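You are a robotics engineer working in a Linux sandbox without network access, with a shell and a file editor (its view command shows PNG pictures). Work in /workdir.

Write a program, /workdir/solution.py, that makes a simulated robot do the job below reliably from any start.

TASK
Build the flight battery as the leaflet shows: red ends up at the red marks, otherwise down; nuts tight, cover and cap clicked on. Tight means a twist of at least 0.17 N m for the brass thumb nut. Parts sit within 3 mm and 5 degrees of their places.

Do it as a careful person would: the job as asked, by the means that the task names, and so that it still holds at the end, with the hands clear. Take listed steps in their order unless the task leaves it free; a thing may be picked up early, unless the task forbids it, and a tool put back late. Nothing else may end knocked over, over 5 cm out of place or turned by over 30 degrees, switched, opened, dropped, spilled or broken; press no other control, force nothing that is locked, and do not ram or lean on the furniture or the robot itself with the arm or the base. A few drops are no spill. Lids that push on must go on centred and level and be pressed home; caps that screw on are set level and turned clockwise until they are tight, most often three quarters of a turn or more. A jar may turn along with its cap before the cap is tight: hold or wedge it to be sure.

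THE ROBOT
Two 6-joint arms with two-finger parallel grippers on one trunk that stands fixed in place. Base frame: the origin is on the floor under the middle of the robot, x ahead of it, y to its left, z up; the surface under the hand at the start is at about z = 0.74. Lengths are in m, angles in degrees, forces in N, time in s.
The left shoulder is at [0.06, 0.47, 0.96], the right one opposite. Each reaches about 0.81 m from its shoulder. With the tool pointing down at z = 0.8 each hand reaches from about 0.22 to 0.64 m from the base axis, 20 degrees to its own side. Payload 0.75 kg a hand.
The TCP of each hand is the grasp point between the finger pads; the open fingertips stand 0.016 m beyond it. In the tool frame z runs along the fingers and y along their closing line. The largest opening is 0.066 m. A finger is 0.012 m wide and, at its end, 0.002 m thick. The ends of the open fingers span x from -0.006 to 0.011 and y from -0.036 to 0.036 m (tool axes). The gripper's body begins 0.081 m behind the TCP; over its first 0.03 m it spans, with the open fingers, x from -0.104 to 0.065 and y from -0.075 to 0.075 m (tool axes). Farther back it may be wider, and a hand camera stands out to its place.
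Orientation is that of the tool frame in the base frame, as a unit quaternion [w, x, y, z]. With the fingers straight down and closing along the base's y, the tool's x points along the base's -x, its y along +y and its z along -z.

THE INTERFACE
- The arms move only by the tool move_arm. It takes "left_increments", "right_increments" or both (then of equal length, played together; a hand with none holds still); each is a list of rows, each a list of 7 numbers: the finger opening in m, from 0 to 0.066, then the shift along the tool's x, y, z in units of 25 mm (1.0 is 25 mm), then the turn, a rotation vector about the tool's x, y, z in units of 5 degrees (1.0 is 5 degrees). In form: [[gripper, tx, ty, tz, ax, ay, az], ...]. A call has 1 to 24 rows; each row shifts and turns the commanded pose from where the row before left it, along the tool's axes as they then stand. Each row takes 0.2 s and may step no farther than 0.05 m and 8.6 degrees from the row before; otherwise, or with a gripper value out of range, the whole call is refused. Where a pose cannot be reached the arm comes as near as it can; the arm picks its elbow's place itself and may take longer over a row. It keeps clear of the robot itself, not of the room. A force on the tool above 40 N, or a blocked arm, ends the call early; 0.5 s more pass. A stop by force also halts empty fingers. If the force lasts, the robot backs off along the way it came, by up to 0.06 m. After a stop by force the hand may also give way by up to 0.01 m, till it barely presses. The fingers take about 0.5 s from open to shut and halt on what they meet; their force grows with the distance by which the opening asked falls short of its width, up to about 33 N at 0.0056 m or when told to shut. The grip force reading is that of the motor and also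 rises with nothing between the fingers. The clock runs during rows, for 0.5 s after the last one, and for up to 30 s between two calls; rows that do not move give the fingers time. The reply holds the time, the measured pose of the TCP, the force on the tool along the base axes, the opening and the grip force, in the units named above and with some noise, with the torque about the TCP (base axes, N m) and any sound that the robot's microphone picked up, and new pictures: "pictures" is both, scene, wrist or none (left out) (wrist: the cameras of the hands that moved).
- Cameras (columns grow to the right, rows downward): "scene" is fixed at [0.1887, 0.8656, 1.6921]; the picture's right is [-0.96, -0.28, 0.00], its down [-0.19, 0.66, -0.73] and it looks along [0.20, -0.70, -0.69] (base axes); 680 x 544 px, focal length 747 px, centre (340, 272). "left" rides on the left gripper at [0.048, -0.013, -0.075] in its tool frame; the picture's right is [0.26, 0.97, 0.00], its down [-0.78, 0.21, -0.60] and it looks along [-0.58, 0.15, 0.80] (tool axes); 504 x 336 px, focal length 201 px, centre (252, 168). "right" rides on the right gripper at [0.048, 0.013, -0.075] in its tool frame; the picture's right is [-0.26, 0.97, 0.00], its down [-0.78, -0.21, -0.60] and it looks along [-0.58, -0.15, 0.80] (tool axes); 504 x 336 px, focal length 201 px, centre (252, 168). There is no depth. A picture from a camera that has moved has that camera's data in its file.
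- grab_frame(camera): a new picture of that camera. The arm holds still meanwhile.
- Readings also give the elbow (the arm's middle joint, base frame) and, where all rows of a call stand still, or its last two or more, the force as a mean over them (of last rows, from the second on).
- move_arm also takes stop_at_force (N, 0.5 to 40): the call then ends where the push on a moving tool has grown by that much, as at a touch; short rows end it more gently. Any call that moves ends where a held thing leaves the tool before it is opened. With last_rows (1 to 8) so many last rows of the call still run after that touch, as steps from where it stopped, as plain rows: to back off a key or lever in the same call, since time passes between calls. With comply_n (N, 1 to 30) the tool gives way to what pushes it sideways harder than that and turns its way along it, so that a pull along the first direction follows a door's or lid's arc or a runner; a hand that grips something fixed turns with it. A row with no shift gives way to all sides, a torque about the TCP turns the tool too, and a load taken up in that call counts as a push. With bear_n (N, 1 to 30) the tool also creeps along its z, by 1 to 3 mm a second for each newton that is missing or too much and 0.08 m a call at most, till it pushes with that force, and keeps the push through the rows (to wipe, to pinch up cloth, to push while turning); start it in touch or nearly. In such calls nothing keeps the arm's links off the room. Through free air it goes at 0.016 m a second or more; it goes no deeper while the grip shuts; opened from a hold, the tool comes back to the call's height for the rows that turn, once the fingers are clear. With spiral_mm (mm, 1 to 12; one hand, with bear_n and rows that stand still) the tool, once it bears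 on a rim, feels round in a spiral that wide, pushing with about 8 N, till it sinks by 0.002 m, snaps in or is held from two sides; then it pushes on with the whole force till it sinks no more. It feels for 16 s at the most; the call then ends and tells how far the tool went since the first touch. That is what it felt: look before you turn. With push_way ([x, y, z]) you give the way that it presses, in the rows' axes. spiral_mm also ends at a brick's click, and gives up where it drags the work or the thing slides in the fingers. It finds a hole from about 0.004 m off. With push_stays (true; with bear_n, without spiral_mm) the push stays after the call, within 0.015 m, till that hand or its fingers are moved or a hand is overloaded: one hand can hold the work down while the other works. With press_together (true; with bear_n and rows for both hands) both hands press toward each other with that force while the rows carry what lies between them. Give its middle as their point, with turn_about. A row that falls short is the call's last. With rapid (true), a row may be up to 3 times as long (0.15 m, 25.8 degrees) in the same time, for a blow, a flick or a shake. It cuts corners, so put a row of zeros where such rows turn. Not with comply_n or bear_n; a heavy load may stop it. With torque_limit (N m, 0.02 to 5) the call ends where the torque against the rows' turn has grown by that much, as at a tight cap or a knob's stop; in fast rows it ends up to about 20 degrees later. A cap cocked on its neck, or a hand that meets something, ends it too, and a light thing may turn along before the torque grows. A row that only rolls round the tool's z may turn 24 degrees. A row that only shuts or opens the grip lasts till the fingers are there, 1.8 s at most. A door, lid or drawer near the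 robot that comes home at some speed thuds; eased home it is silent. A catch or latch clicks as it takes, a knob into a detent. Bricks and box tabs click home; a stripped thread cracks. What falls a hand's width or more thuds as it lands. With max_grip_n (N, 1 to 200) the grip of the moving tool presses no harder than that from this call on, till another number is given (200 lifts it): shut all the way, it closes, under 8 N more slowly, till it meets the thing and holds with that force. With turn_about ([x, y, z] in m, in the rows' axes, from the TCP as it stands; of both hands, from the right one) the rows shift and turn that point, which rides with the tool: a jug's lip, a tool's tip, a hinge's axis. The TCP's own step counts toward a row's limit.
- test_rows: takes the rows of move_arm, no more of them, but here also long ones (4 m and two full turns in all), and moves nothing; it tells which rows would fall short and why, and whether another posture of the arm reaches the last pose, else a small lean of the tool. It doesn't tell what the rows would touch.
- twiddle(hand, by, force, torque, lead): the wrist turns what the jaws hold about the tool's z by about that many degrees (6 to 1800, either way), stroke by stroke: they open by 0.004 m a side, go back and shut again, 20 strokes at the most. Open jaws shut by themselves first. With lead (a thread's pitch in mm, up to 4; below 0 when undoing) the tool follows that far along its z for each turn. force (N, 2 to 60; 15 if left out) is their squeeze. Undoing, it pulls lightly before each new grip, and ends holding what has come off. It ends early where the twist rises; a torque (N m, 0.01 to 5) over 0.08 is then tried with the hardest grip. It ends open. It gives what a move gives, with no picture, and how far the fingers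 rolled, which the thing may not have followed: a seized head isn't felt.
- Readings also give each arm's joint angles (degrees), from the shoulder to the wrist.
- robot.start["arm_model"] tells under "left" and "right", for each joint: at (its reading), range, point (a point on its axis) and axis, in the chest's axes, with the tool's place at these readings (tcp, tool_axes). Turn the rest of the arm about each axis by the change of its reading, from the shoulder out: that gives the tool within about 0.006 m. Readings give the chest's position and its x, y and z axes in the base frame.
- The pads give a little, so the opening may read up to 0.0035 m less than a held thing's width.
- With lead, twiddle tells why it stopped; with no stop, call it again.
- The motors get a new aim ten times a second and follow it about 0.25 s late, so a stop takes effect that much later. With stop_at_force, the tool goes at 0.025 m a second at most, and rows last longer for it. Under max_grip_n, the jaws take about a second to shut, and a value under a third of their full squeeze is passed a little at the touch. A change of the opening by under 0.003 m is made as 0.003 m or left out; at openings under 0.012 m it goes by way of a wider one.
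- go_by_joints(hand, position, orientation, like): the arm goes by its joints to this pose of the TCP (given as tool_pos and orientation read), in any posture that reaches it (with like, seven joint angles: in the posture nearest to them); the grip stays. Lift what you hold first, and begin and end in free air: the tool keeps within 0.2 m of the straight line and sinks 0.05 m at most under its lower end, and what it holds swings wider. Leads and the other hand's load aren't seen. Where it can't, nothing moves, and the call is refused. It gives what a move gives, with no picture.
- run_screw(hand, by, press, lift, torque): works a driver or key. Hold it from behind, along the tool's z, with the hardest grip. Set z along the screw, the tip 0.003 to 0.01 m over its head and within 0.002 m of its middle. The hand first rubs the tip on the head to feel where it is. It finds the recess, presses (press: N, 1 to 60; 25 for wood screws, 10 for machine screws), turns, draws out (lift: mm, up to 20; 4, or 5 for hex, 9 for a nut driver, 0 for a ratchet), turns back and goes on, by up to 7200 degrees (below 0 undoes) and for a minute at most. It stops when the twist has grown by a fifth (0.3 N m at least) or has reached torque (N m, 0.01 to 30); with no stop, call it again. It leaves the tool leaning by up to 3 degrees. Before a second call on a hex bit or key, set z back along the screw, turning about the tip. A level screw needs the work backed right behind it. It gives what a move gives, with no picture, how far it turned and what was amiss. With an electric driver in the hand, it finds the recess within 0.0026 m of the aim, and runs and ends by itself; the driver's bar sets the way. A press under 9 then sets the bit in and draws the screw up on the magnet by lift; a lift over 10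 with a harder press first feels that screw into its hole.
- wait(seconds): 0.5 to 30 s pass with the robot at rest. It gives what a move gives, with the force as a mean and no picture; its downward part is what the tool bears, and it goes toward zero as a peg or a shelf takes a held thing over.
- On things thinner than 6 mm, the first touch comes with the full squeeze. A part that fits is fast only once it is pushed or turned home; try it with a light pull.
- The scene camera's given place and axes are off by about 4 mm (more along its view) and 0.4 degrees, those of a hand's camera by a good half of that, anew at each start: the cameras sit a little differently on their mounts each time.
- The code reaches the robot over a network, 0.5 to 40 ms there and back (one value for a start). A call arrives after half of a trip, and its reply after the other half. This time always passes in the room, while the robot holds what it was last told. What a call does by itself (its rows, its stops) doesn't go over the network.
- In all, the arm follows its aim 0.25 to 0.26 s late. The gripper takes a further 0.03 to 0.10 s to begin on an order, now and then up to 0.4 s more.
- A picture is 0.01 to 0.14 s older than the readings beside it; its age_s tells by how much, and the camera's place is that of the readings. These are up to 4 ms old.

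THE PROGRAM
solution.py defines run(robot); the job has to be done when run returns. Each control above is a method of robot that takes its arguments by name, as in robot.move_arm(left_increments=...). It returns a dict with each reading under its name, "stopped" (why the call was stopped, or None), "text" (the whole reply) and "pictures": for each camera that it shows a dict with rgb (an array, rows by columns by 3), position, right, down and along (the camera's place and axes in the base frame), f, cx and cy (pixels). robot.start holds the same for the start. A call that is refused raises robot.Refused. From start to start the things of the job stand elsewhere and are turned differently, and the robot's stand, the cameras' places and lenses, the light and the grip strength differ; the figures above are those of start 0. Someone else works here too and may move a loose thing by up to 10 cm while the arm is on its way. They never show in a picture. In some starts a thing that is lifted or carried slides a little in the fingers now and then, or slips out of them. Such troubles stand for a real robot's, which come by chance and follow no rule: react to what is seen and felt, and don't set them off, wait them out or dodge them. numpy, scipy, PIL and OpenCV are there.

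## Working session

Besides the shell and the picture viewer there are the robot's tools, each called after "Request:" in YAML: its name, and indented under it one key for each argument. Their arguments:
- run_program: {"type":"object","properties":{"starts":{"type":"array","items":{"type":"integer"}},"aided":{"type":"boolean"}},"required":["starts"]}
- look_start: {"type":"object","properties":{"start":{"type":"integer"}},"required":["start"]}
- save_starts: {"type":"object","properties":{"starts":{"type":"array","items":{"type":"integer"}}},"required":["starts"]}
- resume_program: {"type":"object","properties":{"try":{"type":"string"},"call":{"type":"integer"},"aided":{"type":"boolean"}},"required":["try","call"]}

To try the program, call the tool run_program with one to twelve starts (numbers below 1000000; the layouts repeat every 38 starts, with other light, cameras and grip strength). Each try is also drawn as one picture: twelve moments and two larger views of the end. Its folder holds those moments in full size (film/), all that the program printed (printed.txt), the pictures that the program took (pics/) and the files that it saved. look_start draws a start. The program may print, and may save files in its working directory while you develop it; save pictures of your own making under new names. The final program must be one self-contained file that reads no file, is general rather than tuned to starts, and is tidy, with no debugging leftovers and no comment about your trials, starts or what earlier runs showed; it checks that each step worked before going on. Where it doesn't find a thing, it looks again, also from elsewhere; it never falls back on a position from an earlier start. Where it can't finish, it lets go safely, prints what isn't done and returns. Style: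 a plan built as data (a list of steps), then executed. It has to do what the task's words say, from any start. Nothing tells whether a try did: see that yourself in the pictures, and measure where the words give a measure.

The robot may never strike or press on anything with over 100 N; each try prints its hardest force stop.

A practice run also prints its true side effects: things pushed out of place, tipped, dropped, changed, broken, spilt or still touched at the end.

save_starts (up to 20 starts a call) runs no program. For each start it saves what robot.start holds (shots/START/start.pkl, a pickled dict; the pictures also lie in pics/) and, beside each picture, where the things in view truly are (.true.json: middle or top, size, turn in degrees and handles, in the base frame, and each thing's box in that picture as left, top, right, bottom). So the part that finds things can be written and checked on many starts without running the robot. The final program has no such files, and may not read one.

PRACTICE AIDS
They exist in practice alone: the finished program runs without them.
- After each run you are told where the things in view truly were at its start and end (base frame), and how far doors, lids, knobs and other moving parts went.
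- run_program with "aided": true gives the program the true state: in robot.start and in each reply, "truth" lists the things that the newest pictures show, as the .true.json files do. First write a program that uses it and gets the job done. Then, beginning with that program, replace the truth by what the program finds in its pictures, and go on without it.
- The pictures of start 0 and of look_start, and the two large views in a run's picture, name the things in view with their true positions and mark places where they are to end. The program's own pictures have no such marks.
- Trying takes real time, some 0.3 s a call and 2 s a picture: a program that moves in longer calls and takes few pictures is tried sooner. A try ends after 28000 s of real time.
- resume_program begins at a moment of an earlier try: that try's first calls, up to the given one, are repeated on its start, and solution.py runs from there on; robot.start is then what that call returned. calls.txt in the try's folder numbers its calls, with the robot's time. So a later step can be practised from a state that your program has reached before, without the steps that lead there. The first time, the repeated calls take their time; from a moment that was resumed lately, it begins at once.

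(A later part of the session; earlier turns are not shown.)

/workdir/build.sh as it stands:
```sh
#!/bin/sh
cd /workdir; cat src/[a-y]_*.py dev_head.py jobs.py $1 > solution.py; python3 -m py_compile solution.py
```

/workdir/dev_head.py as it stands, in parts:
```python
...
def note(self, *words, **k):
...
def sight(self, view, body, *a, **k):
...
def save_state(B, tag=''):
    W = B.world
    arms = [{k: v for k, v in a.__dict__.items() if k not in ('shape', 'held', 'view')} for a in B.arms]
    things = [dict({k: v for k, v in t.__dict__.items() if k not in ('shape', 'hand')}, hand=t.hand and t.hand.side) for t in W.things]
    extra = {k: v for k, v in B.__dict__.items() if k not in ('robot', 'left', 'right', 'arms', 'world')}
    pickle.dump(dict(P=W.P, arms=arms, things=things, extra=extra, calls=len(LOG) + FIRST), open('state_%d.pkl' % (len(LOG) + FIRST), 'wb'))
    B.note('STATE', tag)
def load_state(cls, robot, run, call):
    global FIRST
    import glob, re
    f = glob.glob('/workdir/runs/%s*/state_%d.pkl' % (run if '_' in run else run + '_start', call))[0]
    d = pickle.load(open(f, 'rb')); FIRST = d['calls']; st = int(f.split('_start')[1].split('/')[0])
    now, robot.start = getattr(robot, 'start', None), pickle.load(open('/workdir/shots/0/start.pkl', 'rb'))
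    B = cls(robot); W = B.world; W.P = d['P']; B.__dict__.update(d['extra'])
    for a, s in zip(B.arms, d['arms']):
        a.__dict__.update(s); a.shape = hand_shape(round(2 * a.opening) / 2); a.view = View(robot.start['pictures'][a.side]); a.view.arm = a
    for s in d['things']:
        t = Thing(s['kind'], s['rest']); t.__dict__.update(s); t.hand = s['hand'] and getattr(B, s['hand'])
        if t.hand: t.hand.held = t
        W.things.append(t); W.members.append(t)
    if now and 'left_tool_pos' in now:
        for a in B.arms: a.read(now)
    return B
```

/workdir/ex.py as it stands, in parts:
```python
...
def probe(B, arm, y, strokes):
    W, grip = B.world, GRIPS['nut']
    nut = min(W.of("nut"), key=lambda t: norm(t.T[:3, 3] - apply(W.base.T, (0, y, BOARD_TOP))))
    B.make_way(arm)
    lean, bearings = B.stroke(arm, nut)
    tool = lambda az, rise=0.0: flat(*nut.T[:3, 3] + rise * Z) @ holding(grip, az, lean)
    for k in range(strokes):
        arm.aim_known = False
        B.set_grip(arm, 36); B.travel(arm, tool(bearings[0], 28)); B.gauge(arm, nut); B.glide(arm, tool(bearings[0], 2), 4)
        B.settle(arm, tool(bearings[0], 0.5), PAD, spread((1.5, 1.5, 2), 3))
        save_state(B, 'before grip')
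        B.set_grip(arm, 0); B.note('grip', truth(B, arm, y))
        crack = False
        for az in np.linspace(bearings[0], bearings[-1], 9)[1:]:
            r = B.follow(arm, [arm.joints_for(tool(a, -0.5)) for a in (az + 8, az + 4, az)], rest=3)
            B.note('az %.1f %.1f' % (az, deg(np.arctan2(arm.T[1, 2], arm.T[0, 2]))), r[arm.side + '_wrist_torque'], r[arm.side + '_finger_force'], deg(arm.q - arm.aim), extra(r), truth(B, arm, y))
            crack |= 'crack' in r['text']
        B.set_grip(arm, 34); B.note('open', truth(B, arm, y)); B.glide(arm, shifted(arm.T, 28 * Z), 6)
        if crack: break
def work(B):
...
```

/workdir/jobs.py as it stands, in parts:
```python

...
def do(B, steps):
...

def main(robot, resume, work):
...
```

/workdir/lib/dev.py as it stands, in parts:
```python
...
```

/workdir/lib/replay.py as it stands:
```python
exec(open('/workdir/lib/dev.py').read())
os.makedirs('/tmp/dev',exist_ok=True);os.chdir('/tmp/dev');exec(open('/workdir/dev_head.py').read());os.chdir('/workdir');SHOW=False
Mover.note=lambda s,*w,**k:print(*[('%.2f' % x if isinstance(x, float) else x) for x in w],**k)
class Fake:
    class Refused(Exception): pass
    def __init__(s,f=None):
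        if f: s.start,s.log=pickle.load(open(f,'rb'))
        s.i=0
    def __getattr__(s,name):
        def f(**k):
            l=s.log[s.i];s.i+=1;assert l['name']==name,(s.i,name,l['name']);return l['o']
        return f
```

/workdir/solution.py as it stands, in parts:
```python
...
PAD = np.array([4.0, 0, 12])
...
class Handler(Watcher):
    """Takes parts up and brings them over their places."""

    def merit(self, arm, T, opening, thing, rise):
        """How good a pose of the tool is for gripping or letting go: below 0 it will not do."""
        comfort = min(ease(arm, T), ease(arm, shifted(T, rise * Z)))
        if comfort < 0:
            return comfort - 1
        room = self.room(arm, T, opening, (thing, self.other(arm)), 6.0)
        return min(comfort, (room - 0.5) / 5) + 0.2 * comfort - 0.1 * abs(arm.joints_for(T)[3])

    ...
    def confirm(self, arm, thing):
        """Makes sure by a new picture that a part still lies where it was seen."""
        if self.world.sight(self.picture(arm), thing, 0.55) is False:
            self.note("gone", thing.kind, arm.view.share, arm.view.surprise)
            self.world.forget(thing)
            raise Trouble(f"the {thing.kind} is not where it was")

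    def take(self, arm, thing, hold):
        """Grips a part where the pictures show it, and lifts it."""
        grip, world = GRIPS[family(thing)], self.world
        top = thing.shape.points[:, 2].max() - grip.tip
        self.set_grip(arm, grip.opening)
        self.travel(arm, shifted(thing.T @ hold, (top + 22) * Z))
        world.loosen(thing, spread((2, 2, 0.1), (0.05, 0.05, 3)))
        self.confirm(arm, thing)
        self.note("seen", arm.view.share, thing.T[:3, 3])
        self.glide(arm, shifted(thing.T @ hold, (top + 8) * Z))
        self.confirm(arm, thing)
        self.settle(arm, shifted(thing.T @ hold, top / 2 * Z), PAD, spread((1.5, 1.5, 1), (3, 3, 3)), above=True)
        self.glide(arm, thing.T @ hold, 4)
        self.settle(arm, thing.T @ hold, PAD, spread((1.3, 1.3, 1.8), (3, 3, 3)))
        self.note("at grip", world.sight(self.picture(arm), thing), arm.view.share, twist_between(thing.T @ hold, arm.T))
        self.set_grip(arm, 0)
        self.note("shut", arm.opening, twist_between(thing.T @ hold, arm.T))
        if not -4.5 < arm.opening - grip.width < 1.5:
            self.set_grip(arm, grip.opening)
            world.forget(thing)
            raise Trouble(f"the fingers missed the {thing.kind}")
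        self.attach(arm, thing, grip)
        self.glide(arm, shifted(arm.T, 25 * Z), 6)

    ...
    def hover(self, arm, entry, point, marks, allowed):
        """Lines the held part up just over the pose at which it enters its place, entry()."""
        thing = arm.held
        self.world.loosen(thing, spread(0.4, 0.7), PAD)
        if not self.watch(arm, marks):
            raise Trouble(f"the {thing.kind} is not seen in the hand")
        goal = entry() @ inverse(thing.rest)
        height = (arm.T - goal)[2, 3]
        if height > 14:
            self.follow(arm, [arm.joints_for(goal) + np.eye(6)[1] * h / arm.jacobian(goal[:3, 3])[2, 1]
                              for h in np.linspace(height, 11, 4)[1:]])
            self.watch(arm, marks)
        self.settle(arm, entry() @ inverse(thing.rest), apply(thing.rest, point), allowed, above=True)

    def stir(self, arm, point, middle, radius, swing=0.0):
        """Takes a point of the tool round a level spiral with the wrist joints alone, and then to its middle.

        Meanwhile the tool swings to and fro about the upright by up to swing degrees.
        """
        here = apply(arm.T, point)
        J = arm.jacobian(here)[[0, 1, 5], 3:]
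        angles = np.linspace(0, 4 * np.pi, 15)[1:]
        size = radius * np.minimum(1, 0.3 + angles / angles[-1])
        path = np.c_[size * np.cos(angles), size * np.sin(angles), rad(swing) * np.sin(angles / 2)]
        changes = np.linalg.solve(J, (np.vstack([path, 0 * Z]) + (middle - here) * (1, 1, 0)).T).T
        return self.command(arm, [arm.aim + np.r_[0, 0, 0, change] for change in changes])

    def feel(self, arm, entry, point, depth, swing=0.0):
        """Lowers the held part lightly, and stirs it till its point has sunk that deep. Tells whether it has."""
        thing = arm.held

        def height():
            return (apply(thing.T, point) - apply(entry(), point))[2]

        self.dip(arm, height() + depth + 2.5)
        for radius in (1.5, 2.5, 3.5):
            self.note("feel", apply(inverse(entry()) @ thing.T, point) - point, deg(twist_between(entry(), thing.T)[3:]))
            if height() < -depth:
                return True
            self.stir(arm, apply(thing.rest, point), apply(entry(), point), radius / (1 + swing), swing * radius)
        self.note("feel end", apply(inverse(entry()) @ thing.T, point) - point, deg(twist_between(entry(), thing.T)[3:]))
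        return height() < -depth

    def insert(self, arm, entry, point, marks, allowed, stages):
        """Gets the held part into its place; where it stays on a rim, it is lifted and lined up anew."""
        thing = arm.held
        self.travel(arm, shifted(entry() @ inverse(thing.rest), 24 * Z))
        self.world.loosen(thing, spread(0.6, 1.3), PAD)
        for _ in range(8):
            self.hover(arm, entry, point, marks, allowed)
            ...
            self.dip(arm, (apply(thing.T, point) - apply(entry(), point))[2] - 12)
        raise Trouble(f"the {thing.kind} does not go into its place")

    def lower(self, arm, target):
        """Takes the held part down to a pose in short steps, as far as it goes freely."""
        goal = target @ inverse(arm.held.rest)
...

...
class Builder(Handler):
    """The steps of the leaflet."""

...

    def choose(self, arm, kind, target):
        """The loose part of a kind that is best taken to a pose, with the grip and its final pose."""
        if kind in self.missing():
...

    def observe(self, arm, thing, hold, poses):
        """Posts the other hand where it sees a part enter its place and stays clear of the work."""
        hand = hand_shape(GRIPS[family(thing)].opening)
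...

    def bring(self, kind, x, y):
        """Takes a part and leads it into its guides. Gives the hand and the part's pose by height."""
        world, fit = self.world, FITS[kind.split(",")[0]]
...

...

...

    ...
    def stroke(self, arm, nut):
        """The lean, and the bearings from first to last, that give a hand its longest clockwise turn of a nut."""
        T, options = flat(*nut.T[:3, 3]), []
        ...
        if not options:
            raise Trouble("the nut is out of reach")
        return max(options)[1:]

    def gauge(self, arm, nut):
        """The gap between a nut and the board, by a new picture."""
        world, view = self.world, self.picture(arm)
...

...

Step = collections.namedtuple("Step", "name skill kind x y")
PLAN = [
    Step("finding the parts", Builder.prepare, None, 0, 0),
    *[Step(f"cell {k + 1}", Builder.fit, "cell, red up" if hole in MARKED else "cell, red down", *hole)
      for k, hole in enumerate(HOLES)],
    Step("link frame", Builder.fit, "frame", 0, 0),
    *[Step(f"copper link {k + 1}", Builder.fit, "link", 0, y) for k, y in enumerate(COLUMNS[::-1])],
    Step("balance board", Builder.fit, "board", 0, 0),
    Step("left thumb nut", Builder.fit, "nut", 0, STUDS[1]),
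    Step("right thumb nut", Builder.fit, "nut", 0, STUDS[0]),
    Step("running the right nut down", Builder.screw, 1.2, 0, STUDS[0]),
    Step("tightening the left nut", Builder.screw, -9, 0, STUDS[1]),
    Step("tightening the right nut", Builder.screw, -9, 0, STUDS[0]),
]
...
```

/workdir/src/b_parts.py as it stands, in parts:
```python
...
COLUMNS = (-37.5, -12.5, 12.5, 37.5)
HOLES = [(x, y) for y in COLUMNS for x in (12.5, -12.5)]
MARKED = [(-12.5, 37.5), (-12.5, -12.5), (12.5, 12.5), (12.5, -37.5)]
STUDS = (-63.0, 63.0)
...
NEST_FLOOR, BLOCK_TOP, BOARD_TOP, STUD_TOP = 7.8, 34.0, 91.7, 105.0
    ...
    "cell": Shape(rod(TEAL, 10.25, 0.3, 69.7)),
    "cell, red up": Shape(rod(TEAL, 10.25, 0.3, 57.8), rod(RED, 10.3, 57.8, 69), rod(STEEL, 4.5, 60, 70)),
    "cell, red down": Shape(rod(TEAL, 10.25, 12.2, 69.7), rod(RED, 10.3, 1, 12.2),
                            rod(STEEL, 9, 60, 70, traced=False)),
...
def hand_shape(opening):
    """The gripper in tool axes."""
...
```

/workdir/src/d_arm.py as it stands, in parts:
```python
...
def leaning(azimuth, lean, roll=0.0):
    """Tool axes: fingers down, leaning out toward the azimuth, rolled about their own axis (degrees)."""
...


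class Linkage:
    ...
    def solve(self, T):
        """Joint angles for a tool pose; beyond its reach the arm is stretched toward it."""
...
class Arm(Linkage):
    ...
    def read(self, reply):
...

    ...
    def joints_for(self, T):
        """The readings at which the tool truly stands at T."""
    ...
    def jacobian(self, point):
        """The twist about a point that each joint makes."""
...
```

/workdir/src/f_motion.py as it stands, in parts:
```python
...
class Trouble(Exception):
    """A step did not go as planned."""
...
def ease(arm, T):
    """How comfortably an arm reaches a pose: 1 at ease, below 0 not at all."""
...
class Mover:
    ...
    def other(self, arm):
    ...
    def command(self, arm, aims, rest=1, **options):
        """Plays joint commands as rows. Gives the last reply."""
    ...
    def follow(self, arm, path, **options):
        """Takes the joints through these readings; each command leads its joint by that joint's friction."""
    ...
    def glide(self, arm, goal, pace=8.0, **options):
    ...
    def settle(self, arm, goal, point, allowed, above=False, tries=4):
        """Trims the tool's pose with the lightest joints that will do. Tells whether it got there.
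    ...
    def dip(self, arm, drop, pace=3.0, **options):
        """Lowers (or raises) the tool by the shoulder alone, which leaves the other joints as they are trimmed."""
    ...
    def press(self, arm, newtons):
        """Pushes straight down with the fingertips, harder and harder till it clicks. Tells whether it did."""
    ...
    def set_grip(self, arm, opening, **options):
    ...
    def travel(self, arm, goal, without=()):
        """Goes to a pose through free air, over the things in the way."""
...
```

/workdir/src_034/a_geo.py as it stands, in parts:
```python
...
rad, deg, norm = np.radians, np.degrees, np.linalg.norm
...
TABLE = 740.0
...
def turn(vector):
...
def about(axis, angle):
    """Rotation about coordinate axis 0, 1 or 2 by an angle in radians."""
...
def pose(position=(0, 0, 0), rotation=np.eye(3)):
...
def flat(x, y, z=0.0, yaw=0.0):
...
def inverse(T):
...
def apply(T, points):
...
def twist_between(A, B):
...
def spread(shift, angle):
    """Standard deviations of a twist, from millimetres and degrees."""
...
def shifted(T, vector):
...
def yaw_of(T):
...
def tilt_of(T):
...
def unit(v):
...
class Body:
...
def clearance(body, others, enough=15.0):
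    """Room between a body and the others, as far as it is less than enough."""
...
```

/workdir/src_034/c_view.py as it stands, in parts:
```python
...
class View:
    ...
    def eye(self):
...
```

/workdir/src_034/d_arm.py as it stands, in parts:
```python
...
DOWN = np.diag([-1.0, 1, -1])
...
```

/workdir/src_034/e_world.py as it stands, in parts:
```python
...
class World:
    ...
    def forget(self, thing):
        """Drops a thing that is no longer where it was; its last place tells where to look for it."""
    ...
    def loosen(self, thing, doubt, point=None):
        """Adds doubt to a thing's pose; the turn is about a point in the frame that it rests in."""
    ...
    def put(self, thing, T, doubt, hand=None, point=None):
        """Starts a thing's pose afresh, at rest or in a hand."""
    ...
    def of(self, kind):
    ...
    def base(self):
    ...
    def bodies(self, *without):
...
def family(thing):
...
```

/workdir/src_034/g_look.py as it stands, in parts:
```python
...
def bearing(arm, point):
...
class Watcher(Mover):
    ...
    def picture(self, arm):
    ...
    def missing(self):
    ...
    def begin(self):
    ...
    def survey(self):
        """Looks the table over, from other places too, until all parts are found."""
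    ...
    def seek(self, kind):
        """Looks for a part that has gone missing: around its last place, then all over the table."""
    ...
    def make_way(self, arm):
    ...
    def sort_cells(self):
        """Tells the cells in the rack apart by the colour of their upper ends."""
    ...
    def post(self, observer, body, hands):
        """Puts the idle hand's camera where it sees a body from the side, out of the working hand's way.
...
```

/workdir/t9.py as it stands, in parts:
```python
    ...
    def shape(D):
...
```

```bash
cd /workdir && cat > src/h_hand.py <<'E'


# ------------------------------------------------------ taking and placing

# Where a part is gripped: the places along its length (best first), the height of the fingertips, its width there,
# the opening on the way in, and the bearings that the tool may have in the part's axes.
Grip = collections.namedtuple("Grip", "places tip width opening bearings")
ANY = range(-180, 180, 12)
GRIPS = {
    "cell": Grip([0], 55, 21, 36, ANY),
    "frame": Grip([63], 6, 16, 30, ANY),
    "link": Grip([0], 6, 24.8, 37, (61.6, -118.4)),
    "board": Grip([0], 13.5, 18, 32, ANY),
    "nut": Grip([0], 5, 25, 40, ANY),
    "cover": Grip([-10, -20, -30, -45, -60], 58, 58, 66, (90,)),
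    "cap": Grip([0], 4, 24.5, 40, ANY),
}
ROUND = ("cell", "nut", "cap")
LEANS = range(10, 61, 5)


def holding(y, tip, azimuth, lean, skew=0.0):
    """Pose of the tool in the axes of a part, with the fingertips at this place and height."""
    R = leaning(azimuth, lean) @ about(0, rad(skew))
    return pose(np.array([0, y, tip + 6 * np.sin(rad(lean)) + 4 * np.cos(rad(lean))]) - R @ PAD, R)


class Handler(Watcher):
    """Takes parts up and brings them over their places."""

    def merit(self, arm, T, opening, thing, rise):
        """How good a pose of the tool is for gripping or letting go: below 0 it will not do."""
        comfort = min(ease(arm, T), ease(arm, shifted(T, rise * Z)))
        if comfort < 0:
            return comfort - 1
        room = self.room(arm, T, opening, (thing, self.other(arm)), 6.0)
        return min(comfort, (room - 0.5) / 5) + 0.2 * comfort - 0.1 * abs(arm.joints_for(T)[3])

    def plan(self, arm, thing, start, target):
        """The merit of the grip that suits both ends best, the tool in the part's axes, and the part at its target."""
        grip, options = GRIPS[family(thing)], []
        bare, hand = [Body(thing.kind, thing.shape, np.eye(4))], hand_shape(grip.opening)
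        for y, lean in itertools.product(grip.places, LEANS):
            holds = [holding(y, grip.tip, azimuth, lean) for azimuth in grip.bearings]
            puts = [self.merit(arm, target @ G, grip.width + 7, thing, 20) for G in holds]
            if max(puts) < 0:
                continue
            takes = [self.merit(arm, start @ G, grip.opening, thing, 35) for G in holds]
            k = np.argmax(takes if family(thing) in ROUND else np.minimum(takes, puts))
            j = np.argmax(puts) if family(thing) in ROUND else k
            if clearance(Body("hand", hand, holds[k]), bare) > 1:
                merit, cost = min(takes[k], puts[j]), lean / 100 + abs(y - grip.places[0]) / 40
                options.append((merit + 0.3 * (takes[k] + puts[j]) - cost + 9 * (merit > 0.1), merit,
                                holds[k], target @ holds[j] @ inverse(holds[k])))
        return max(options, key=lambda option: option[0], default=(0, -1, None, None))[1:]

    def confirm(self, arm, thing):
        """Makes sure by a new picture that a part still lies where it was seen."""
        if self.world.sight(self.picture(arm), thing, 0.55) is False:
            self.note("gone", thing.kind, arm.view.share, arm.view.surprise)
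            self.world.forget(thing)
            raise Trouble(f"the {thing.kind} is not where it was")

    def take(self, arm, thing, hold, lift=25.0):
        """Grips a part where the pictures show it, and lifts it."""
        grip, world = GRIPS[family(thing)], self.world
        top = thing.shape.points[:, 2].max() - grip.tip
        self.set_grip(arm, grip.opening)
        self.travel(arm, shifted(thing.T @ hold, (top + 22) * Z))
        world.loosen(thing, spread((2, 2, 0.1), (0.05, 0.05, 3)))
        self.confirm(arm, thing)
        self.note("seen", arm.view.share, thing.T[:3, 3])
        self.glide(arm, shifted(thing.T @ hold, (top + 8) * Z))
        self.confirm(arm, thing)
        self.settle(arm, shifted(thing.T @ hold, top / 2 * Z), PAD, spread((1.5, 1.5, 1), 3), above=True)
        self.glide(arm, thing.T @ hold, 4)
        self.settle(arm, thing.T @ hold, PAD, spread((1.3, 1.3, 1.8), 3))
        self.note("at grip", world.sight(self.picture(arm), thing), arm.view.share, twist_between(thing.T @ hold, arm.T))
        self.set_grip(arm, 0)
        self.note("shut", arm.opening, twist_between(thing.T @ hold, arm.T))
        if not -4.5 < arm.opening - grip.width < 3:
            self.set_grip(arm, grip.opening)
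            world.forget(thing)
            raise Trouble(f"the fingers missed the {thing.kind}")
        self.attach(arm, thing, apply(hold, PAD))
        self.glide(arm, shifted(arm.T, lift * Z), 6)

    def attach(self, arm, thing, spot):
        """The shut fingers centre a spot of a part between them, and square the part up."""
        T = inverse(arm.T) @ thing.T
        point = apply(T, spot)
        if thing.kind != "cover":
            twist = np.cross(T[:3, 2], unit(T[:3, 2] * (1, 0, 1)))
        else:
            twist = np.cross(T[:3, 0], Y) * np.sign(T[1, 0])
        T = pose(point * (1, 0, 1), turn(twist)) @ pose(-point) @ T
        self.world.put(thing, T, spread((0.8, 0.5, 0.8), 1.5 + deg(np.abs(twist)) / 2), arm, point)
        arm.held = thing

    def watch(self, arm, marks, slide=0.0):
        """Finds the held part, which may have slid in the fingers, and the things that it is to fit."""
        world, thing = self.world, arm.held
        views = [self.picture(eye) for eye in (arm, self.other(arm))]
        for view, mark in itertools.product(views, marks):
            self.note("watch", view.arm.side, mark.kind, world.sight(view, mark), view.share, end="; ")
        for size in (slide, 2.5, 5):
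            world.loosen(thing, spread((0.3 + size, 0.3, 0.3 + size), (0.6, 0.6 + 2 * size, 0.6)), PAD)
            before = thing.rest
            seen = [world.sight(view, thing) for view in views]
            self.note(thing.kind, size, seen, *[v.share for v in views], twist_between(before, thing.rest)[:3], deg(twist_between(before, thing.rest)[3:]))
            if any(seen):
                return
        raise Trouble(f"the {thing.kind} is not seen in the hand")

    def hover(self, arm, entry, point, marks, allowed):
        """Lines the held part up just over the pose at which it enters its place, entry()."""
        thing = arm.held
        self.watch(arm, marks, 1.0)
        goal = entry() @ inverse(thing.rest)
        height = (arm.T - goal)[2, 3]
        if height > 14:
            self.follow(arm, [arm.joints_for(goal) + np.eye(6)[1] * h / arm.jacobian(goal[:3, 3])[2, 1]
                              for h in np.linspace(height, 11, 4)[1:]])
            self.watch(arm, marks)
        self.settle(arm, entry() @ inverse(thing.rest), apply(thing.rest, point), allowed, above=True)

    def stir(self, arm, point, middle, radius, swing=0.0):
        """Takes a point of the tool round a level spiral with the wrist joints alone, and then to its middle.

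        Meanwhile the tool swings to and fro about the upright by up to swing degrees.
        """
        here = apply(arm.T, point)
        J = arm.jacobian(here)[[0, 1, 5], 3:]
        angles = np.linspace(0, 4 * np.pi, 15)[1:]
        size = radius * np.minimum(1, 0.3 + angles / angles[-1])
        path = np.c_[size * np.cos(angles), size * np.sin(angles), rad(swing) * np.sin(angles / 2)]
        changes = np.linalg.solve(J, (np.vstack([path, 0 * Z]) + (middle - here) * (1, 1, 0)).T).T
        return self.command(arm, [arm.aim + np.r_[0, 0, 0, change] for change in changes])

    def feel(self, arm, entry, point, depth, swing=0.0):
        """Lowers the held part lightly, and stirs it till its point has sunk that deep. Tells whether it has."""
        thing = arm.held

        def height():
            return (apply(thing.T, point) - apply(entry(), point))[2]

        self.dip(arm, height() + depth + 2.5)
        for radius in (1.5, 2.5, 3.5):
            self.note("feel", apply(inverse(entry()) @ thing.T, point) - point, deg(twist_between(entry(), thing.T)[3:]))
            if height() < -depth:
                return True
            self.stir(arm, apply(thing.rest, point), apply(entry(), point), radius / (1 + swing), swing * radius)
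        self.note("feel end", apply(inverse(entry()) @ thing.T, point) - point, deg(twist_between(entry(), thing.T)[3:]))
        return height() < -depth

    def insert(self, arm, entry, fit, marks):
        """Gets the held part into its place; where it stays on a rim, it is lifted and lined up anew."""
        thing, lead = arm.held, fit.points[0]

        def height(point):
            return (apply(thing.T, point) - apply(entry(), point))[2]

        self.travel(arm, shifted(entry() @ inverse(thing.rest), 24 * Z))
        for _ in range(8):
            self.hover(arm, entry, lead, marks, fit.allowed)
            if all(self.feel(arm, entry, lead, *stage) for stage in fit.stages):
                if len(fit.points) > 1:
                    self.watch(arm, marks, 1.0)
                self.note("depths", *[height(point) for point in fit.points])
                if max(map(height, fit.points)) < 0.5 * height(lead):
                    return
            self.dip(arm, height(lead) - 12)
        raise Trouble(f"the {thing.kind} does not go into its place")

    def lower(self, arm, target):
        """Takes the held part down to a pose in short steps, as far as it goes freely."""
        thing, stirred = arm.held, False
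        goal = target @ inverse(thing.rest)
        for _ in range(16):
            left = (arm.T - goal)[2, 3]
            if left < 1.2:
                break
            self.glide(arm, shifted(goal, max(left - 8, -1) * Z), 3)
            self.note("lower", apply(inverse(target), arm.held.T[:3, 3]), deg(twist_between(target, arm.held.T)[3:]))
            if left - (arm.T - goal)[2, 3] < 1:
                if stirred or left < 6:
                    break
                stirred = self.stir(arm, thing.rest[:3, 3], target[:3, 3], 2.0, 1.0)

    def let_go(self, arm, T, doubt):
        """Opens the fingers, and draws them up and away from the part, which is then taken to lie at T."""
        thing, arm.held = arm.held, None
        grip = GRIPS[family(thing)]
        self.set_grip(arm, grip.width + 9)
        self.world.put(thing, T, doubt)
        self.glide(arm, shifted(arm.T, 32 * Z), 6)

    def free_spots(self, arm, thing, hold):
        """Poses on the table, the nearest first, at which a hand can leave a part well clear of the others."""
        others, yaw = self.world.bodies(thing, *self.arms), yaw_of(thing.T)
        turns = range(-180, 180, 30) if family(thing) in ROUND else (0, -15, 15, -35, 35)
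        for x, y in sorted(itertools.product(range(370, 620, 30), range(-360, 331, 30)), key=lambda p: norm(p - thing.T[:2, 3])):
            for T in (flat(x, y, TABLE, yaw + more) for more in turns):
                if (ease(arm, T @ hold) > 0.4 and clearance(Body(thing.kind, thing.shape, T), others, 30) >= 30
                        and self.merit(arm, T @ hold, GRIPS[family(thing)].opening, thing, 35) > 0.4):
                    yield T
                    if family(thing) in ROUND:
                        break

    def set_down(self, arm, spot, height=20.0):
        """Leaves the held part on the table."""
        self.travel(arm, shifted(spot, height * Z) @ inverse(arm.held.rest))
        self.lower(arm, spot)
        self.let_go(arm, spot, spread((4, 4, 0.2), (0.1, 0.1, 6)))

    def fetch(self, user, thing, target):
        """Moves a part, with whichever hand can take it, to where the user hand can take it to its target."""
        grip = GRIPS[family(thing)]
        skews = range(-15, 16, 3) if thing.kind == "cover" else [0]
        options = [(self.merit(arm, thing.T @ G, grip.opening, thing, 35), abs(skew) / 10 + lean / 100, arm, G)
                   for arm, lean, azimuth, skew in itertools.product(self.arms, LEANS, grip.bearings, skews)
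                   for G in [holding(grip.places[-1], grip.tip, azimuth, lean, skew)]]
        merit, _, arm, hold = max(options, key=lambda option: option[0] - option[1] + 9 * (option[0] > 0.1))
        self.note("fetch", thing.kind, arm.side, merit, _)
        spots = self.free_spots(arm, thing, hold) if merit > 0 else ()
        for spot in itertools.islice((T for T in spots if ease(user, T @ hold) > -3), 40):
            if self.plan(user, thing, spot, target)[0] > 0.5:
                self.note("to", spot[:3, 3], yaw_of(spot))
                self.make_way(arm)
                self.take(arm, thing, hold, 8)
                return self.set_down(arm, spot, 8)
        raise Trouble(f"no grip suits the {thing.kind}")
E
cat > src/i_jobs.py <<'E'


# ------------------------------------------------------------------ the job

# How a part is fitted: by which hand, on what, and the heights in that thing's axes at which it enters its
# guides, is let go, and sits. Its points have to enter; the first leads, tipped down by tilt degrees, lined up as
# closely as allowed, and is felt in by stages (depth, swing).
Fit = collections.namedtuple("Fit", "side on entry release seat points tilt allowed stages")
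ENDS = [63 * Y, -63 * Y]
FITS = {
    "cell": Fit("left", "base", BLOCK_TOP, 25, 3.6, [0 * Y], 0, spread(0.9, (2, 2, 10)), [(2.5, 0)]),
    "frame": Fit("left", "base", STUD_TOP, 90, 73.2, ENDS, 1.6, spread(0.8, (0.6, 1.5, 0.6)), [(2, 0), (9, 1)]),
    "link": Fit("right", "frame", 7.5, 4.5, 2.9, [0 * Y], 0, spread(1.0, (2, 2, 1.5)), [(3, 0)]),
    "board": Fit("right", "base", STUD_TOP, 92, 90.2, ENDS, 1.6, spread(0.8, (0.6, 1.5, 0.6)), [(2, 0), (8, 1)]),
    "nut": Fit("right", "base", STUD_TOP, 99, 97.9, [0 * Y], 0, spread(0.8, (1, 1, 10)), [(2, 0)]),
    "cover": Fit("right", "base", 106, 37, BLOCK_TOP, [0 * Y] + ENDS, 0, spread(1.2, 1), [(6, 0.5)]),
    "cap": Fit("right", "board", 33, 27, 23, [0 * Y], 0, spread(0.8, (1.5, 1.5, 10)), [(2, 0)]),
}


class Builder(Handler):
    """The steps of the leaflet."""

    def prepare(self, *_):
        self.begin()
        self.survey()
        self.sort_cells()

    def choose(self, arm, kind, target):
        """The loose part of a kind that is best taken to a pose, with the grip and its final pose."""
        if kind in self.missing():
            self.seek(kind)
        loose = sorted((t for t in self.world.of(kind) if not t.placed), key=lambda t: norm(t.T[:3, 3] - arm.shoulder))
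        options = [(*self.plan(arm, t, t.T, target), t) for t in loose[:1 if kind.startswith("cell") else 4]]
        merit, hold, final, thing = max(options, key=lambda option: option[0])
        self.note("choose", kind, merit)
        if merit < 0.1:
            self.fetch(arm, thing, target)
            merit, hold, final = self.plan(arm, thing, thing.T, target)
        self.note("hold", apply(hold, PAD), tilt_of(hold @ pose(rotation=DOWN)))
        return thing, hold, final

    def observe(self, arm, thing, hold, poses):
        """Posts the other hand where it sees a part enter its place and stays clear of the work."""
        hand = hand_shape(GRIPS[family(thing)].opening)
        busy = [Body("hand", hand, shifted(T @ hold, z * Z)) for T in poses for z in (15, -25, 60, 105)]
        busy += [Body(thing.kind, thing.shape, shifted(T, z * Z)) for T in poses for z in (0, 40)]
        self.post(self.other(arm), Body(thing.kind, thing.shape, shifted(poses[0], 12 * Z)), busy + [arm])

    def bring(self, kind, x, y):
        """Takes a part and leads it into its guides. Gives the hand and the part's pose by height."""
        world, fit = self.world, FITS[kind.split(",")[0]]
        arm, support = getattr(self, fit.side), world.of(fit.on)[0]
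        thing, hold, final = self.choose(arm, kind, support.T @ flat(x, y, fit.release))
        yaw = yaw_of(inverse(support.T) @ final)
        tipped = pose(fit.points[0], about(0, -rad(fit.tilt))) @ pose(-fit.points[0])

        def place(height):
            return support.T @ flat(x, y, height, yaw)

        if self.other(arm).post != family(thing):
            spots = [(0, 0)] + HOLES[:2] + HOLES[-2:] if family(thing) == "cell" else [(x, y)]
            self.observe(arm, thing, hold, [support.T @ flat(*spot, fit.entry, yaw) for spot in spots])
            self.other(arm).post = family(thing)
        self.take(arm, thing, hold)
        self.mark("lifted")
        self.insert(arm, lambda: place(fit.entry) @ tipped, fit, [support] + world.of("cover") * (kind == "cap"))
        self.mark("entered")
        return arm, place

    def offset(self, thing, place):
        """Looks at a part that was left in its place. Gives how far its points lie off it, or None."""
        world, points = self.world, np.array(FITS[family(thing)].points)
        world.loosen(world.base, spread((0.3, 0.3, 0.02), (0.02, 0.02, 0.15)))
        views = [self.picture(eye) for eye in self.arms]
        for view in views:
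            world.sight(view, world.base)
        for doubt in (spread((0.5, 0.5, 1.5), 1), spread((2, 2, 6), 4)):
            world.put(thing, place(), doubt)
            seen = [world.sight(view, thing) for view in views]
            self.note("seated", thing.kind, seen, *[v.share for v in views], apply(thing.T, points) - apply(place(), points), deg(twist_between(place(), thing.T)[3:]))
            if any(seen):
                return apply(thing.T, points) - apply(place(), points)
        return None

    def fit(self, kind, x, y):
        arm, place = self.bring(kind, x, y)
        thing, fit = arm.held, FITS[family(arm.held)]
        self.lower(arm, place(fit.release))
        self.mark("lowered")
        if kind == "cap":
            self.press(arm, 20)
        self.let_go(arm, place(fit.seat), spread(0.5, 1))
        thing.placed = True
        self.offset(thing, lambda: place(fit.seat))

    def push(self, kind, opening, newtons):
        """Presses on the top of a part with the fingertips."""
        arm, thing = self.right, self.world.of(kind)[0]
        top = flat(*thing.T[:3, 3] + thing.shape.points[:, 2].max() * Z)
        poses = [top @ holding(0, 0, bearing(arm, top[:3, 3]), lean) for lean in LEANS]
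        T = next(T for T in poses if min(ease(arm, T), ease(arm, shifted(T, 25 * Z))) > 0.4)
        self.set_grip(arm, opening)
        self.travel(arm, shifted(T, 25 * Z))
        self.glide(arm, shifted(T, 5 * Z), 4)
        self.settle(arm, shifted(T, 2 * Z), PAD, spread(2, 3), above=True)
        self.dip(arm, (arm.T - T)[2, 3] + 1)
        self.note("touch", (arm.T - T)[:3, 3])
        self.press(arm, newtons)
        self.note("after", (arm.T - T)[:3, 3])
        self.glide(arm, shifted(T, 30 * Z), 6)
        fit = FITS[kind]
        self.offset(thing, lambda: self.world.of(fit.on)[0].T @ flat(0, 0, fit.seat))

    def mark(self, tag):
        pass

    def stroke(self, arm, nut):
        """The lean, and the bearings from first to last, that give a hand its longest clockwise turn of a nut."""
        T, options, azimuths = flat(*nut.T[:3, 3]), [], range(120, -121, -4)
        for lean in range(20, 46, 5):
            fits = [self.merit(arm, T @ holding(0, GRIPS["nut"].tip, azimuth, lean), 34, nut, 25) > 0.2 for azimuth in azimuths]
            for good, run in itertools.groupby(zip(fits, azimuths), key=lambda pair: pair[0]):
                bearings = [azimuth for _, azimuth in run]
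                if good and len(bearings) > 5:
                    options.append((len(bearings) - lean / 2, lean, bearings))
        if not options:
            raise Trouble("the nut is out of reach")
        return max(options)[1:]

    def gauge(self, arm, nut):
        """The gap between a nut and the board, by a new picture."""
        world, view = self.world, self.picture(arm)
        world.loosen(world.base, spread((0.2, 0.2, 0.02), (0.02, 0.02, 0.1)))
        world.loosen(nut, spread((0.3, 0.3, 1), 0.3))
        for thing in (world.base, world.of("board")[0]):
            world.sight(view, thing)
        seen = world.sight(view, nut, 0.5)
        self.note("gauge", seen, view.share, apply(inverse(world.base.T), nut.T[:3, 3]), apply(inverse(world.base.T), world.of("board")[0].T[:3, 3]))
        return (nut.T - world.base.T)[2, 3] - BOARD_TOP

    def screw(self, gap, x, y):
        """Turns a nut down, stroke by stroke, till it has this gap to the board or, with None, till it is tight."""
        arm, stops = self.left if y > 0 else self.right, 0
        nut = min(self.world.of("nut"), key=lambda t: norm(t.T[:3, 3] - apply(self.world.base.T, (x, y, BOARD_TOP))))
        self.make_way(arm)
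        lean, bearings = self.stroke(arm, nut)
        self.note("stroke", lean, bearings[0], bearings[-1])

        def tool(azimuth, rise):
            return flat(*nut.T[:3, 3] + rise * Z) @ holding(0, GRIPS["nut"].tip, azimuth, lean)

        def swing(start, end, rise, **options):
            steps = np.linspace(start, end, int(abs(end - start) / 7) + 2)[1:]
            return self.follow(arm, [arm.joints_for(tool(azimuth, rise)) for azimuth in steps], **options)

        self.set_grip(arm, 35)
        for _ in range(10):
            self.travel(arm, tool(bearings[0], 25))
            self.gauge(arm, nut)
            self.glide(arm, tool(bearings[0], 2), 4)
            left = self.gauge(arm, nut) - (gap or 0)
            strokes = 5 if gap is None else min(5, round(left / (PITCH * np.ptp(bearings) / 360)))
            for _ in range(strokes):
                self.settle(arm, tool(bearings[0], 0.5), PAD, spread(2, 3))
                self.set_grip(arm, 0)
                if arm.opening < GRIPS["nut"].width - 5:
                    raise Trouble("the fingers missed the nut")
                reply = swing(bearings[0], bearings[-1], -0.5, torque_limit=TIGHT)
                azimuth = deg(np.arctan2(arm.T[1, 2], arm.T[0, 2]))
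                self.note("turned", azimuth, arm.opening, reply["stopped"], reply[arm.side + "_wrist_torque"], deg(arm.q - arm.aim), [x for x in reply['text'].split('\n') if not x.startswith(('left', 'right', 'chest', 'time', 'stopped'))])
                self.set_grip(arm, 35)
                stops = stops + 1 if "torque" in (reply["stopped"] or "") else 0
                if stops == 2:
                    break
                swing(azimuth, bearings[0], 1)
            self.glide(arm, shifted(arm.T, 25 * Z), 6)
            if stops == 2 or strokes < 5:
                return
        raise Trouble("the nut does not get tight")


PITCH, TIGHT = 1.0, 0.25
Step = collections.namedtuple("Step", "name skill kind x y")
PLAN = [
    Step("finding the parts", Builder.prepare, None, 0, 0),
    *[Step(f"cell {k + 1}", Builder.fit, "cell, red up" if hole in MARKED else "cell, red down", *hole)
      for k, hole in enumerate(HOLES)],
    Step("link frame", Builder.fit, "frame", 0, 0),
    *[Step(f"copper link {k + 1}", Builder.fit, "link", 0, y) for k, y in enumerate(COLUMNS[::-1])],
    Step("balance board", Builder.fit, "board", 0, 0),
    Step("left thumb nut", Builder.fit, "nut", 0, STUDS[1]),
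    Step("right thumb nut", Builder.fit, "nut", 0, STUDS[0]),
    Step("running the right nut down", Builder.screw, 1.2, 0, STUDS[0]),
    Step("tightening the left nut", Builder.screw, None, 0, STUDS[1]),
    Step("tightening the right nut", Builder.screw, None, 0, STUDS[0]),
    Step("cover", Builder.fit, "cover", 0, 0),
    Step("clicking the cover on", Builder.push, "cover", 34, 28),
    Step("cap", Builder.fit, "cap", 0, 0),
    Step("clicking the cap on", Builder.push, "cap", 6, 28),
]
E
python3 - <<'E'
p='/workdir/dev_head.py'; s=open(p).read()
s=s.replace("a.__dict__.update(s);","a.__dict__.update(s); a.stale = s.get('stale', np.inf);")
s=s.replace("B = cls(robot); W = B.world;","B = cls(robot); W = B.world; W.last_seen = d.get('last_seen', {});").replace("extra=extra, calls","extra=extra, last_seen=W.last_seen, calls")
open(p,'w').write(s)
E
cat > t.py <<'E'
exec(open('lib/replay.py').read())
class R: pass
B = load_state(Builder, R(), '034_start2', 792)
W=B.world
cover=W.of('cover')[0]; cap=W.of('cap')[0]
def desc(h): return None if h is None else 'y%d/l%d'%(round(apply(h,PAD)[1]), round(tilt_of(h@pose(rotation=DOWN))))
B.make_way=lambda *a:0
B.take=lambda arm,t,h,l: print('   take',desc(h), deg(np.arcsin(h[0,2])))
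B.set_down=lambda arm,T,h: print('   then',desc(B.plan(B.right,cover,T,W.base.T@flat(0,0,37))[1]))
for x,y,yaw in [(645,-236,7),(630,-240,0),(660,-240,0),(660,-240,10),(660,-240,-10),(560,-240,0),(690,-240,0),(700,-320,0),(650,-320,10)]:
    cover.rest=flat(x,y,740,yaw); sc,h,f=B.plan(B.right,cover,cover.T,W.base.T@flat(0,0,37)); print('cover',x,y,yaw,round(sc,2),desc(h))
    t=time.time()
    try: B.fetch(B.right,cover,W.base.T@flat(0,0,37))
    except Trouble as e: print(e)
    print('   %.1f s'%(time.time()-t))
E
python3 t.py
```

```text
cover 645 -236 7 -2.05 y-10/l40
fetch cover right 1.03 1.30
no grip suits the cover
   3.0 s
cover 630 -240 0 0.33 y-10/l45
fetch cover right 1.02 0.50
no grip suits the cover
   3.0 s
cover 660 -240 0 -1.75 y-10/l45
fetch cover right 0.77 1.10
no grip suits the cover
   2.9 s
cover 660 -240 10 -2.05 y-10/l40
fetch cover right 0.78 1.60
no grip suits the cover
   2.8 s
cover 660 -240 -10 0.29 y-10/l45
fetch cover right 0.66 0.30
no grip suits the cover
   2.9 s
cover 560 -240 0 0.44 y-10/l50
fetch cover right 1.17 0.10
no grip suits the cover
   3.0 s
cover 690 -240 0 -2.05 y-10/l40
fetch cover right 0.45 1.70
no grip suits the cover
   3.0 s
cover 700 -320 0 -2.05 y-10/l40
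fetch cover right 0.37 1.60
no grip suits the cover
   2.9 s
cover 650 -320 10 -2.05 y-10/l40
fetch cover right 1.14 1.30
no grip suits the cover
   2.9 s
```

```bash
cd /workdir && python3 - <<'E'
p='src/h_hand.py'; s=open(p).read()
s=s.replace('''        for spot in itertools.islice((T for T in spots if ease(user, T @ hold) > -3), 40):
            if self.plan(user, thing, spot, target)[0] > 0.5:
''','''        for spot in itertools.islice(spots, 60):
            merit, then, _ = self.plan(user, thing, spot, target)
            if merit > 0.1 and self.merit(user, spot @ then, grip.opening, thing, 35) > 0.8:
''')
s=s.replace("abs(y - grip.places[0]) / 40","abs(y - grip.places[0]) / 35")
s=s.replace("Grip([-10, -20, -30, -45, -60]","Grip([-20, -30, -45, -60]")
open(p,'w').write(s)
E
python3 t.py
```

```text
cover 645 -236 7 -2.05 y-20/l40
fetch cover right 1.03 1.30
to [ 610. -270.  740.] -8.00
   take y-60/l16 12.000000000000002
   then y-20/l50
   0.2 s
cover 630 -240 0 0.41 y-20/l45
fetch cover right 1.02 0.50
to [ 610. -270.  740.] 0.00
   take y-60/l20 3.0000000000000013
   then y-20/l50
   0.2 s
cover 660 -240 0 -1.66 y-20/l45
fetch cover right 0.77 1.10
to [ 610. -270.  740.] 0.00
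   take y-60/l22 9.000000000000002
   then y-20/l50
   0.2 s
cover 660 -240 10 -2.05 y-20/l40
fetch cover right 0.78 1.60
to [ 610. -270.  740.] -5.00
   take y-60/l18 14.999999999999998
   then y-20/l50
   0.2 s
cover 660 -240 -10 0.37 y-20/l45
fetch cover right 0.66 0.30
to [ 610. -270.  740.] -10.00
   take y-60/l30 1.7541773246337188e-15
   then y-20/l50
   0.2 s
cover 560 -240 0 0.58 y-20/l50
fetch cover right 1.17 0.10
to [ 550. -270.  740.] 0.00
   take y-60/l10 6.092193914545931e-16
   then y-20/l50
   0.2 s
cover 690 -240 0 -2.05 y-20/l40
fetch cover right 0.45 1.70
to [ 610. -270.  740.] 0.00
   take y-60/l25 14.999999999999998
   then y-20/l50
   0.2 s
cover 700 -320 0 -2.05 y-20/l40
fetch cover right 0.37 1.60
to [ 610. -330.  740.] 0.00
   take y-60/l18 14.999999999999998
   then y-20/l45
   0.1 s
cover 650 -320 10 -2.05 y-20/l40
fetch cover right 1.14 1.30
to [ 610. -330.  740.] -5.00
   take y-60/l16 12.000000000000002
   then y-20/l50
   0.2 s
```

```bash
cd /workdir && python3 - <<'E'
p='src/h_hand.py'; s=open(p).read()
s=s.replace("key=lambda option: option[0] - option[1] + 9 * (option[0] > 0.1))\n        self.note(\"fetch\"","key=lambda option: min(option[0], 0.5) - option[1] + 9 * (option[0] > 0.2))\n        self.note(\"fetch\"")
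s=s.replace('''                self.take(arm, thing, hold, 8)
''','''                self.take(arm, thing, hold, 8)
                self.watch(arm, [], 1.0)
''')
open(p,'w').write(s)
E
python3 t.py | grep -E "take|^cover" | paste - - ; cat > ex.py <<'E'
SHOW = True
def work(B):
    do(B, PLAN[19:])
def run(robot): main(robot, ('034', 746), work)
E
./build.sh ex.py
```

```text
cover 645 -236 7 -2.05 y-20/l40	   take y-60/l16 6.000000000000001
Traceback (most recent call last):
  File "/workdir/t.py", line 13, in <module>
    try: B.fetch(B.right,cover,W.base.T@flat(0,0,37))
         ~~~~~~~^^^^^^^^^^^^^^^^^^^^^^^^^^^^^^^^^^^^^
  File "<string>", line 1419, in fetch
  File "<string>", line 1290, in watch
  File "<string>", line 1060, in picture
AttributeError: 'R' object has no attribute 'grab_frame'
```

Request:
resume_program:
  try: "034_start2"
  call: 746

```text
start 2: the program ran to its end; ended at 1332 s after 88 calls; force stops 3, the hardest at 51 N; side effects: none; picture: runs/036_start2/film.png
truly, at the start (base frame, m): round cell middle [0.403, 0.189, 0.781], turned 65.0 degrees; round cell middle [0.449, 0.168, 0.781], turned 65.0 degrees; round cell middle [0.382, 0.144, 0.781], turned 65.0 degrees; round cell middle [0.428, 0.123, 0.781], turned 65.0 degrees; round cell middle [0.361, 0.098, 0.781], turned 65.0 degrees; round cell middle [0.407, 0.077, 0.781], turned 65.0 degrees; round cell middle [0.34, 0.053, 0.781], turned 65.0 degrees; round cell middle [0.386, 0.032, 0.781], turned 65.0 degrees; link frame middle [0.559, 0.229, 0.748], turned -72.0 degrees; copper link middle [0.407, -0.064, 0.746], turned -61.0 degrees; copper link middle [0.457, -0.132, 0.746], turned -71.0 degrees; copper link middle [0.431, -0.231,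 0.746], turned -69.0 degrees; copper link middle [0.467, -0.279, 0.746], turned -74.0 degrees; balance board middle [0.559, -0.25, 0.756], turned -94.0 degrees; brass thumb nut middle [0.474, -0.384, 0.747], turned -99.0 degrees; brass thumb nut middle [0.541, -0.4, 0.747], turned -98.0 degrees
truly, at the end (base frame, m): round cell middle [0.587, -0.067, 0.786], turned 146.0 degrees; round cell middle [0.563, -0.042, 0.786], turned 145.0 degrees; round cell middle [0.562, -0.067, 0.786], turned 144.0 degrees; round cell middle [0.563, 0.008, 0.786], turned -176.0 degrees; round cell middle [0.587, -0.042, 0.786], turned 137.0 degrees; round cell middle [0.562, -0.017, 0.786], turned 149.0 degrees; round cell middle [0.587, -0.017, 0.786], turned 15.0 degrees; round cell middle [0.588, 0.007, 0.786], turned 148.0 degrees; link frame middle [0.575, -0.03, 0.829], turned -91.0 degrees; copper link middle [0.575, -0.068, 0.83], turned -91.0 degrees; balance board middle [0.575, -0.03, 0.854], turned -91.0 degrees; brass thumb nut middle [0.576, 0.033, 0.847], turned -53.0 degrees; brass thumb nut middle [0.575, -0.093, 0.847], turned 58.0 degrees; battery cover middle [0.671, -0.23, 0.78], turned -80.0 degrees; connector cap middle [0.742, -0.385, 0.747], turned -97.0 degrees; stub aerial middle [0.59, -0.475, 0.761], turned -90.0 degrees
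trouble cover the fingers missed the cover
trouble cover the fingers missed the cover
trouble cover the cover is not where it was
TROUBLE the cover is not where it was
88 4.014025403000001
```

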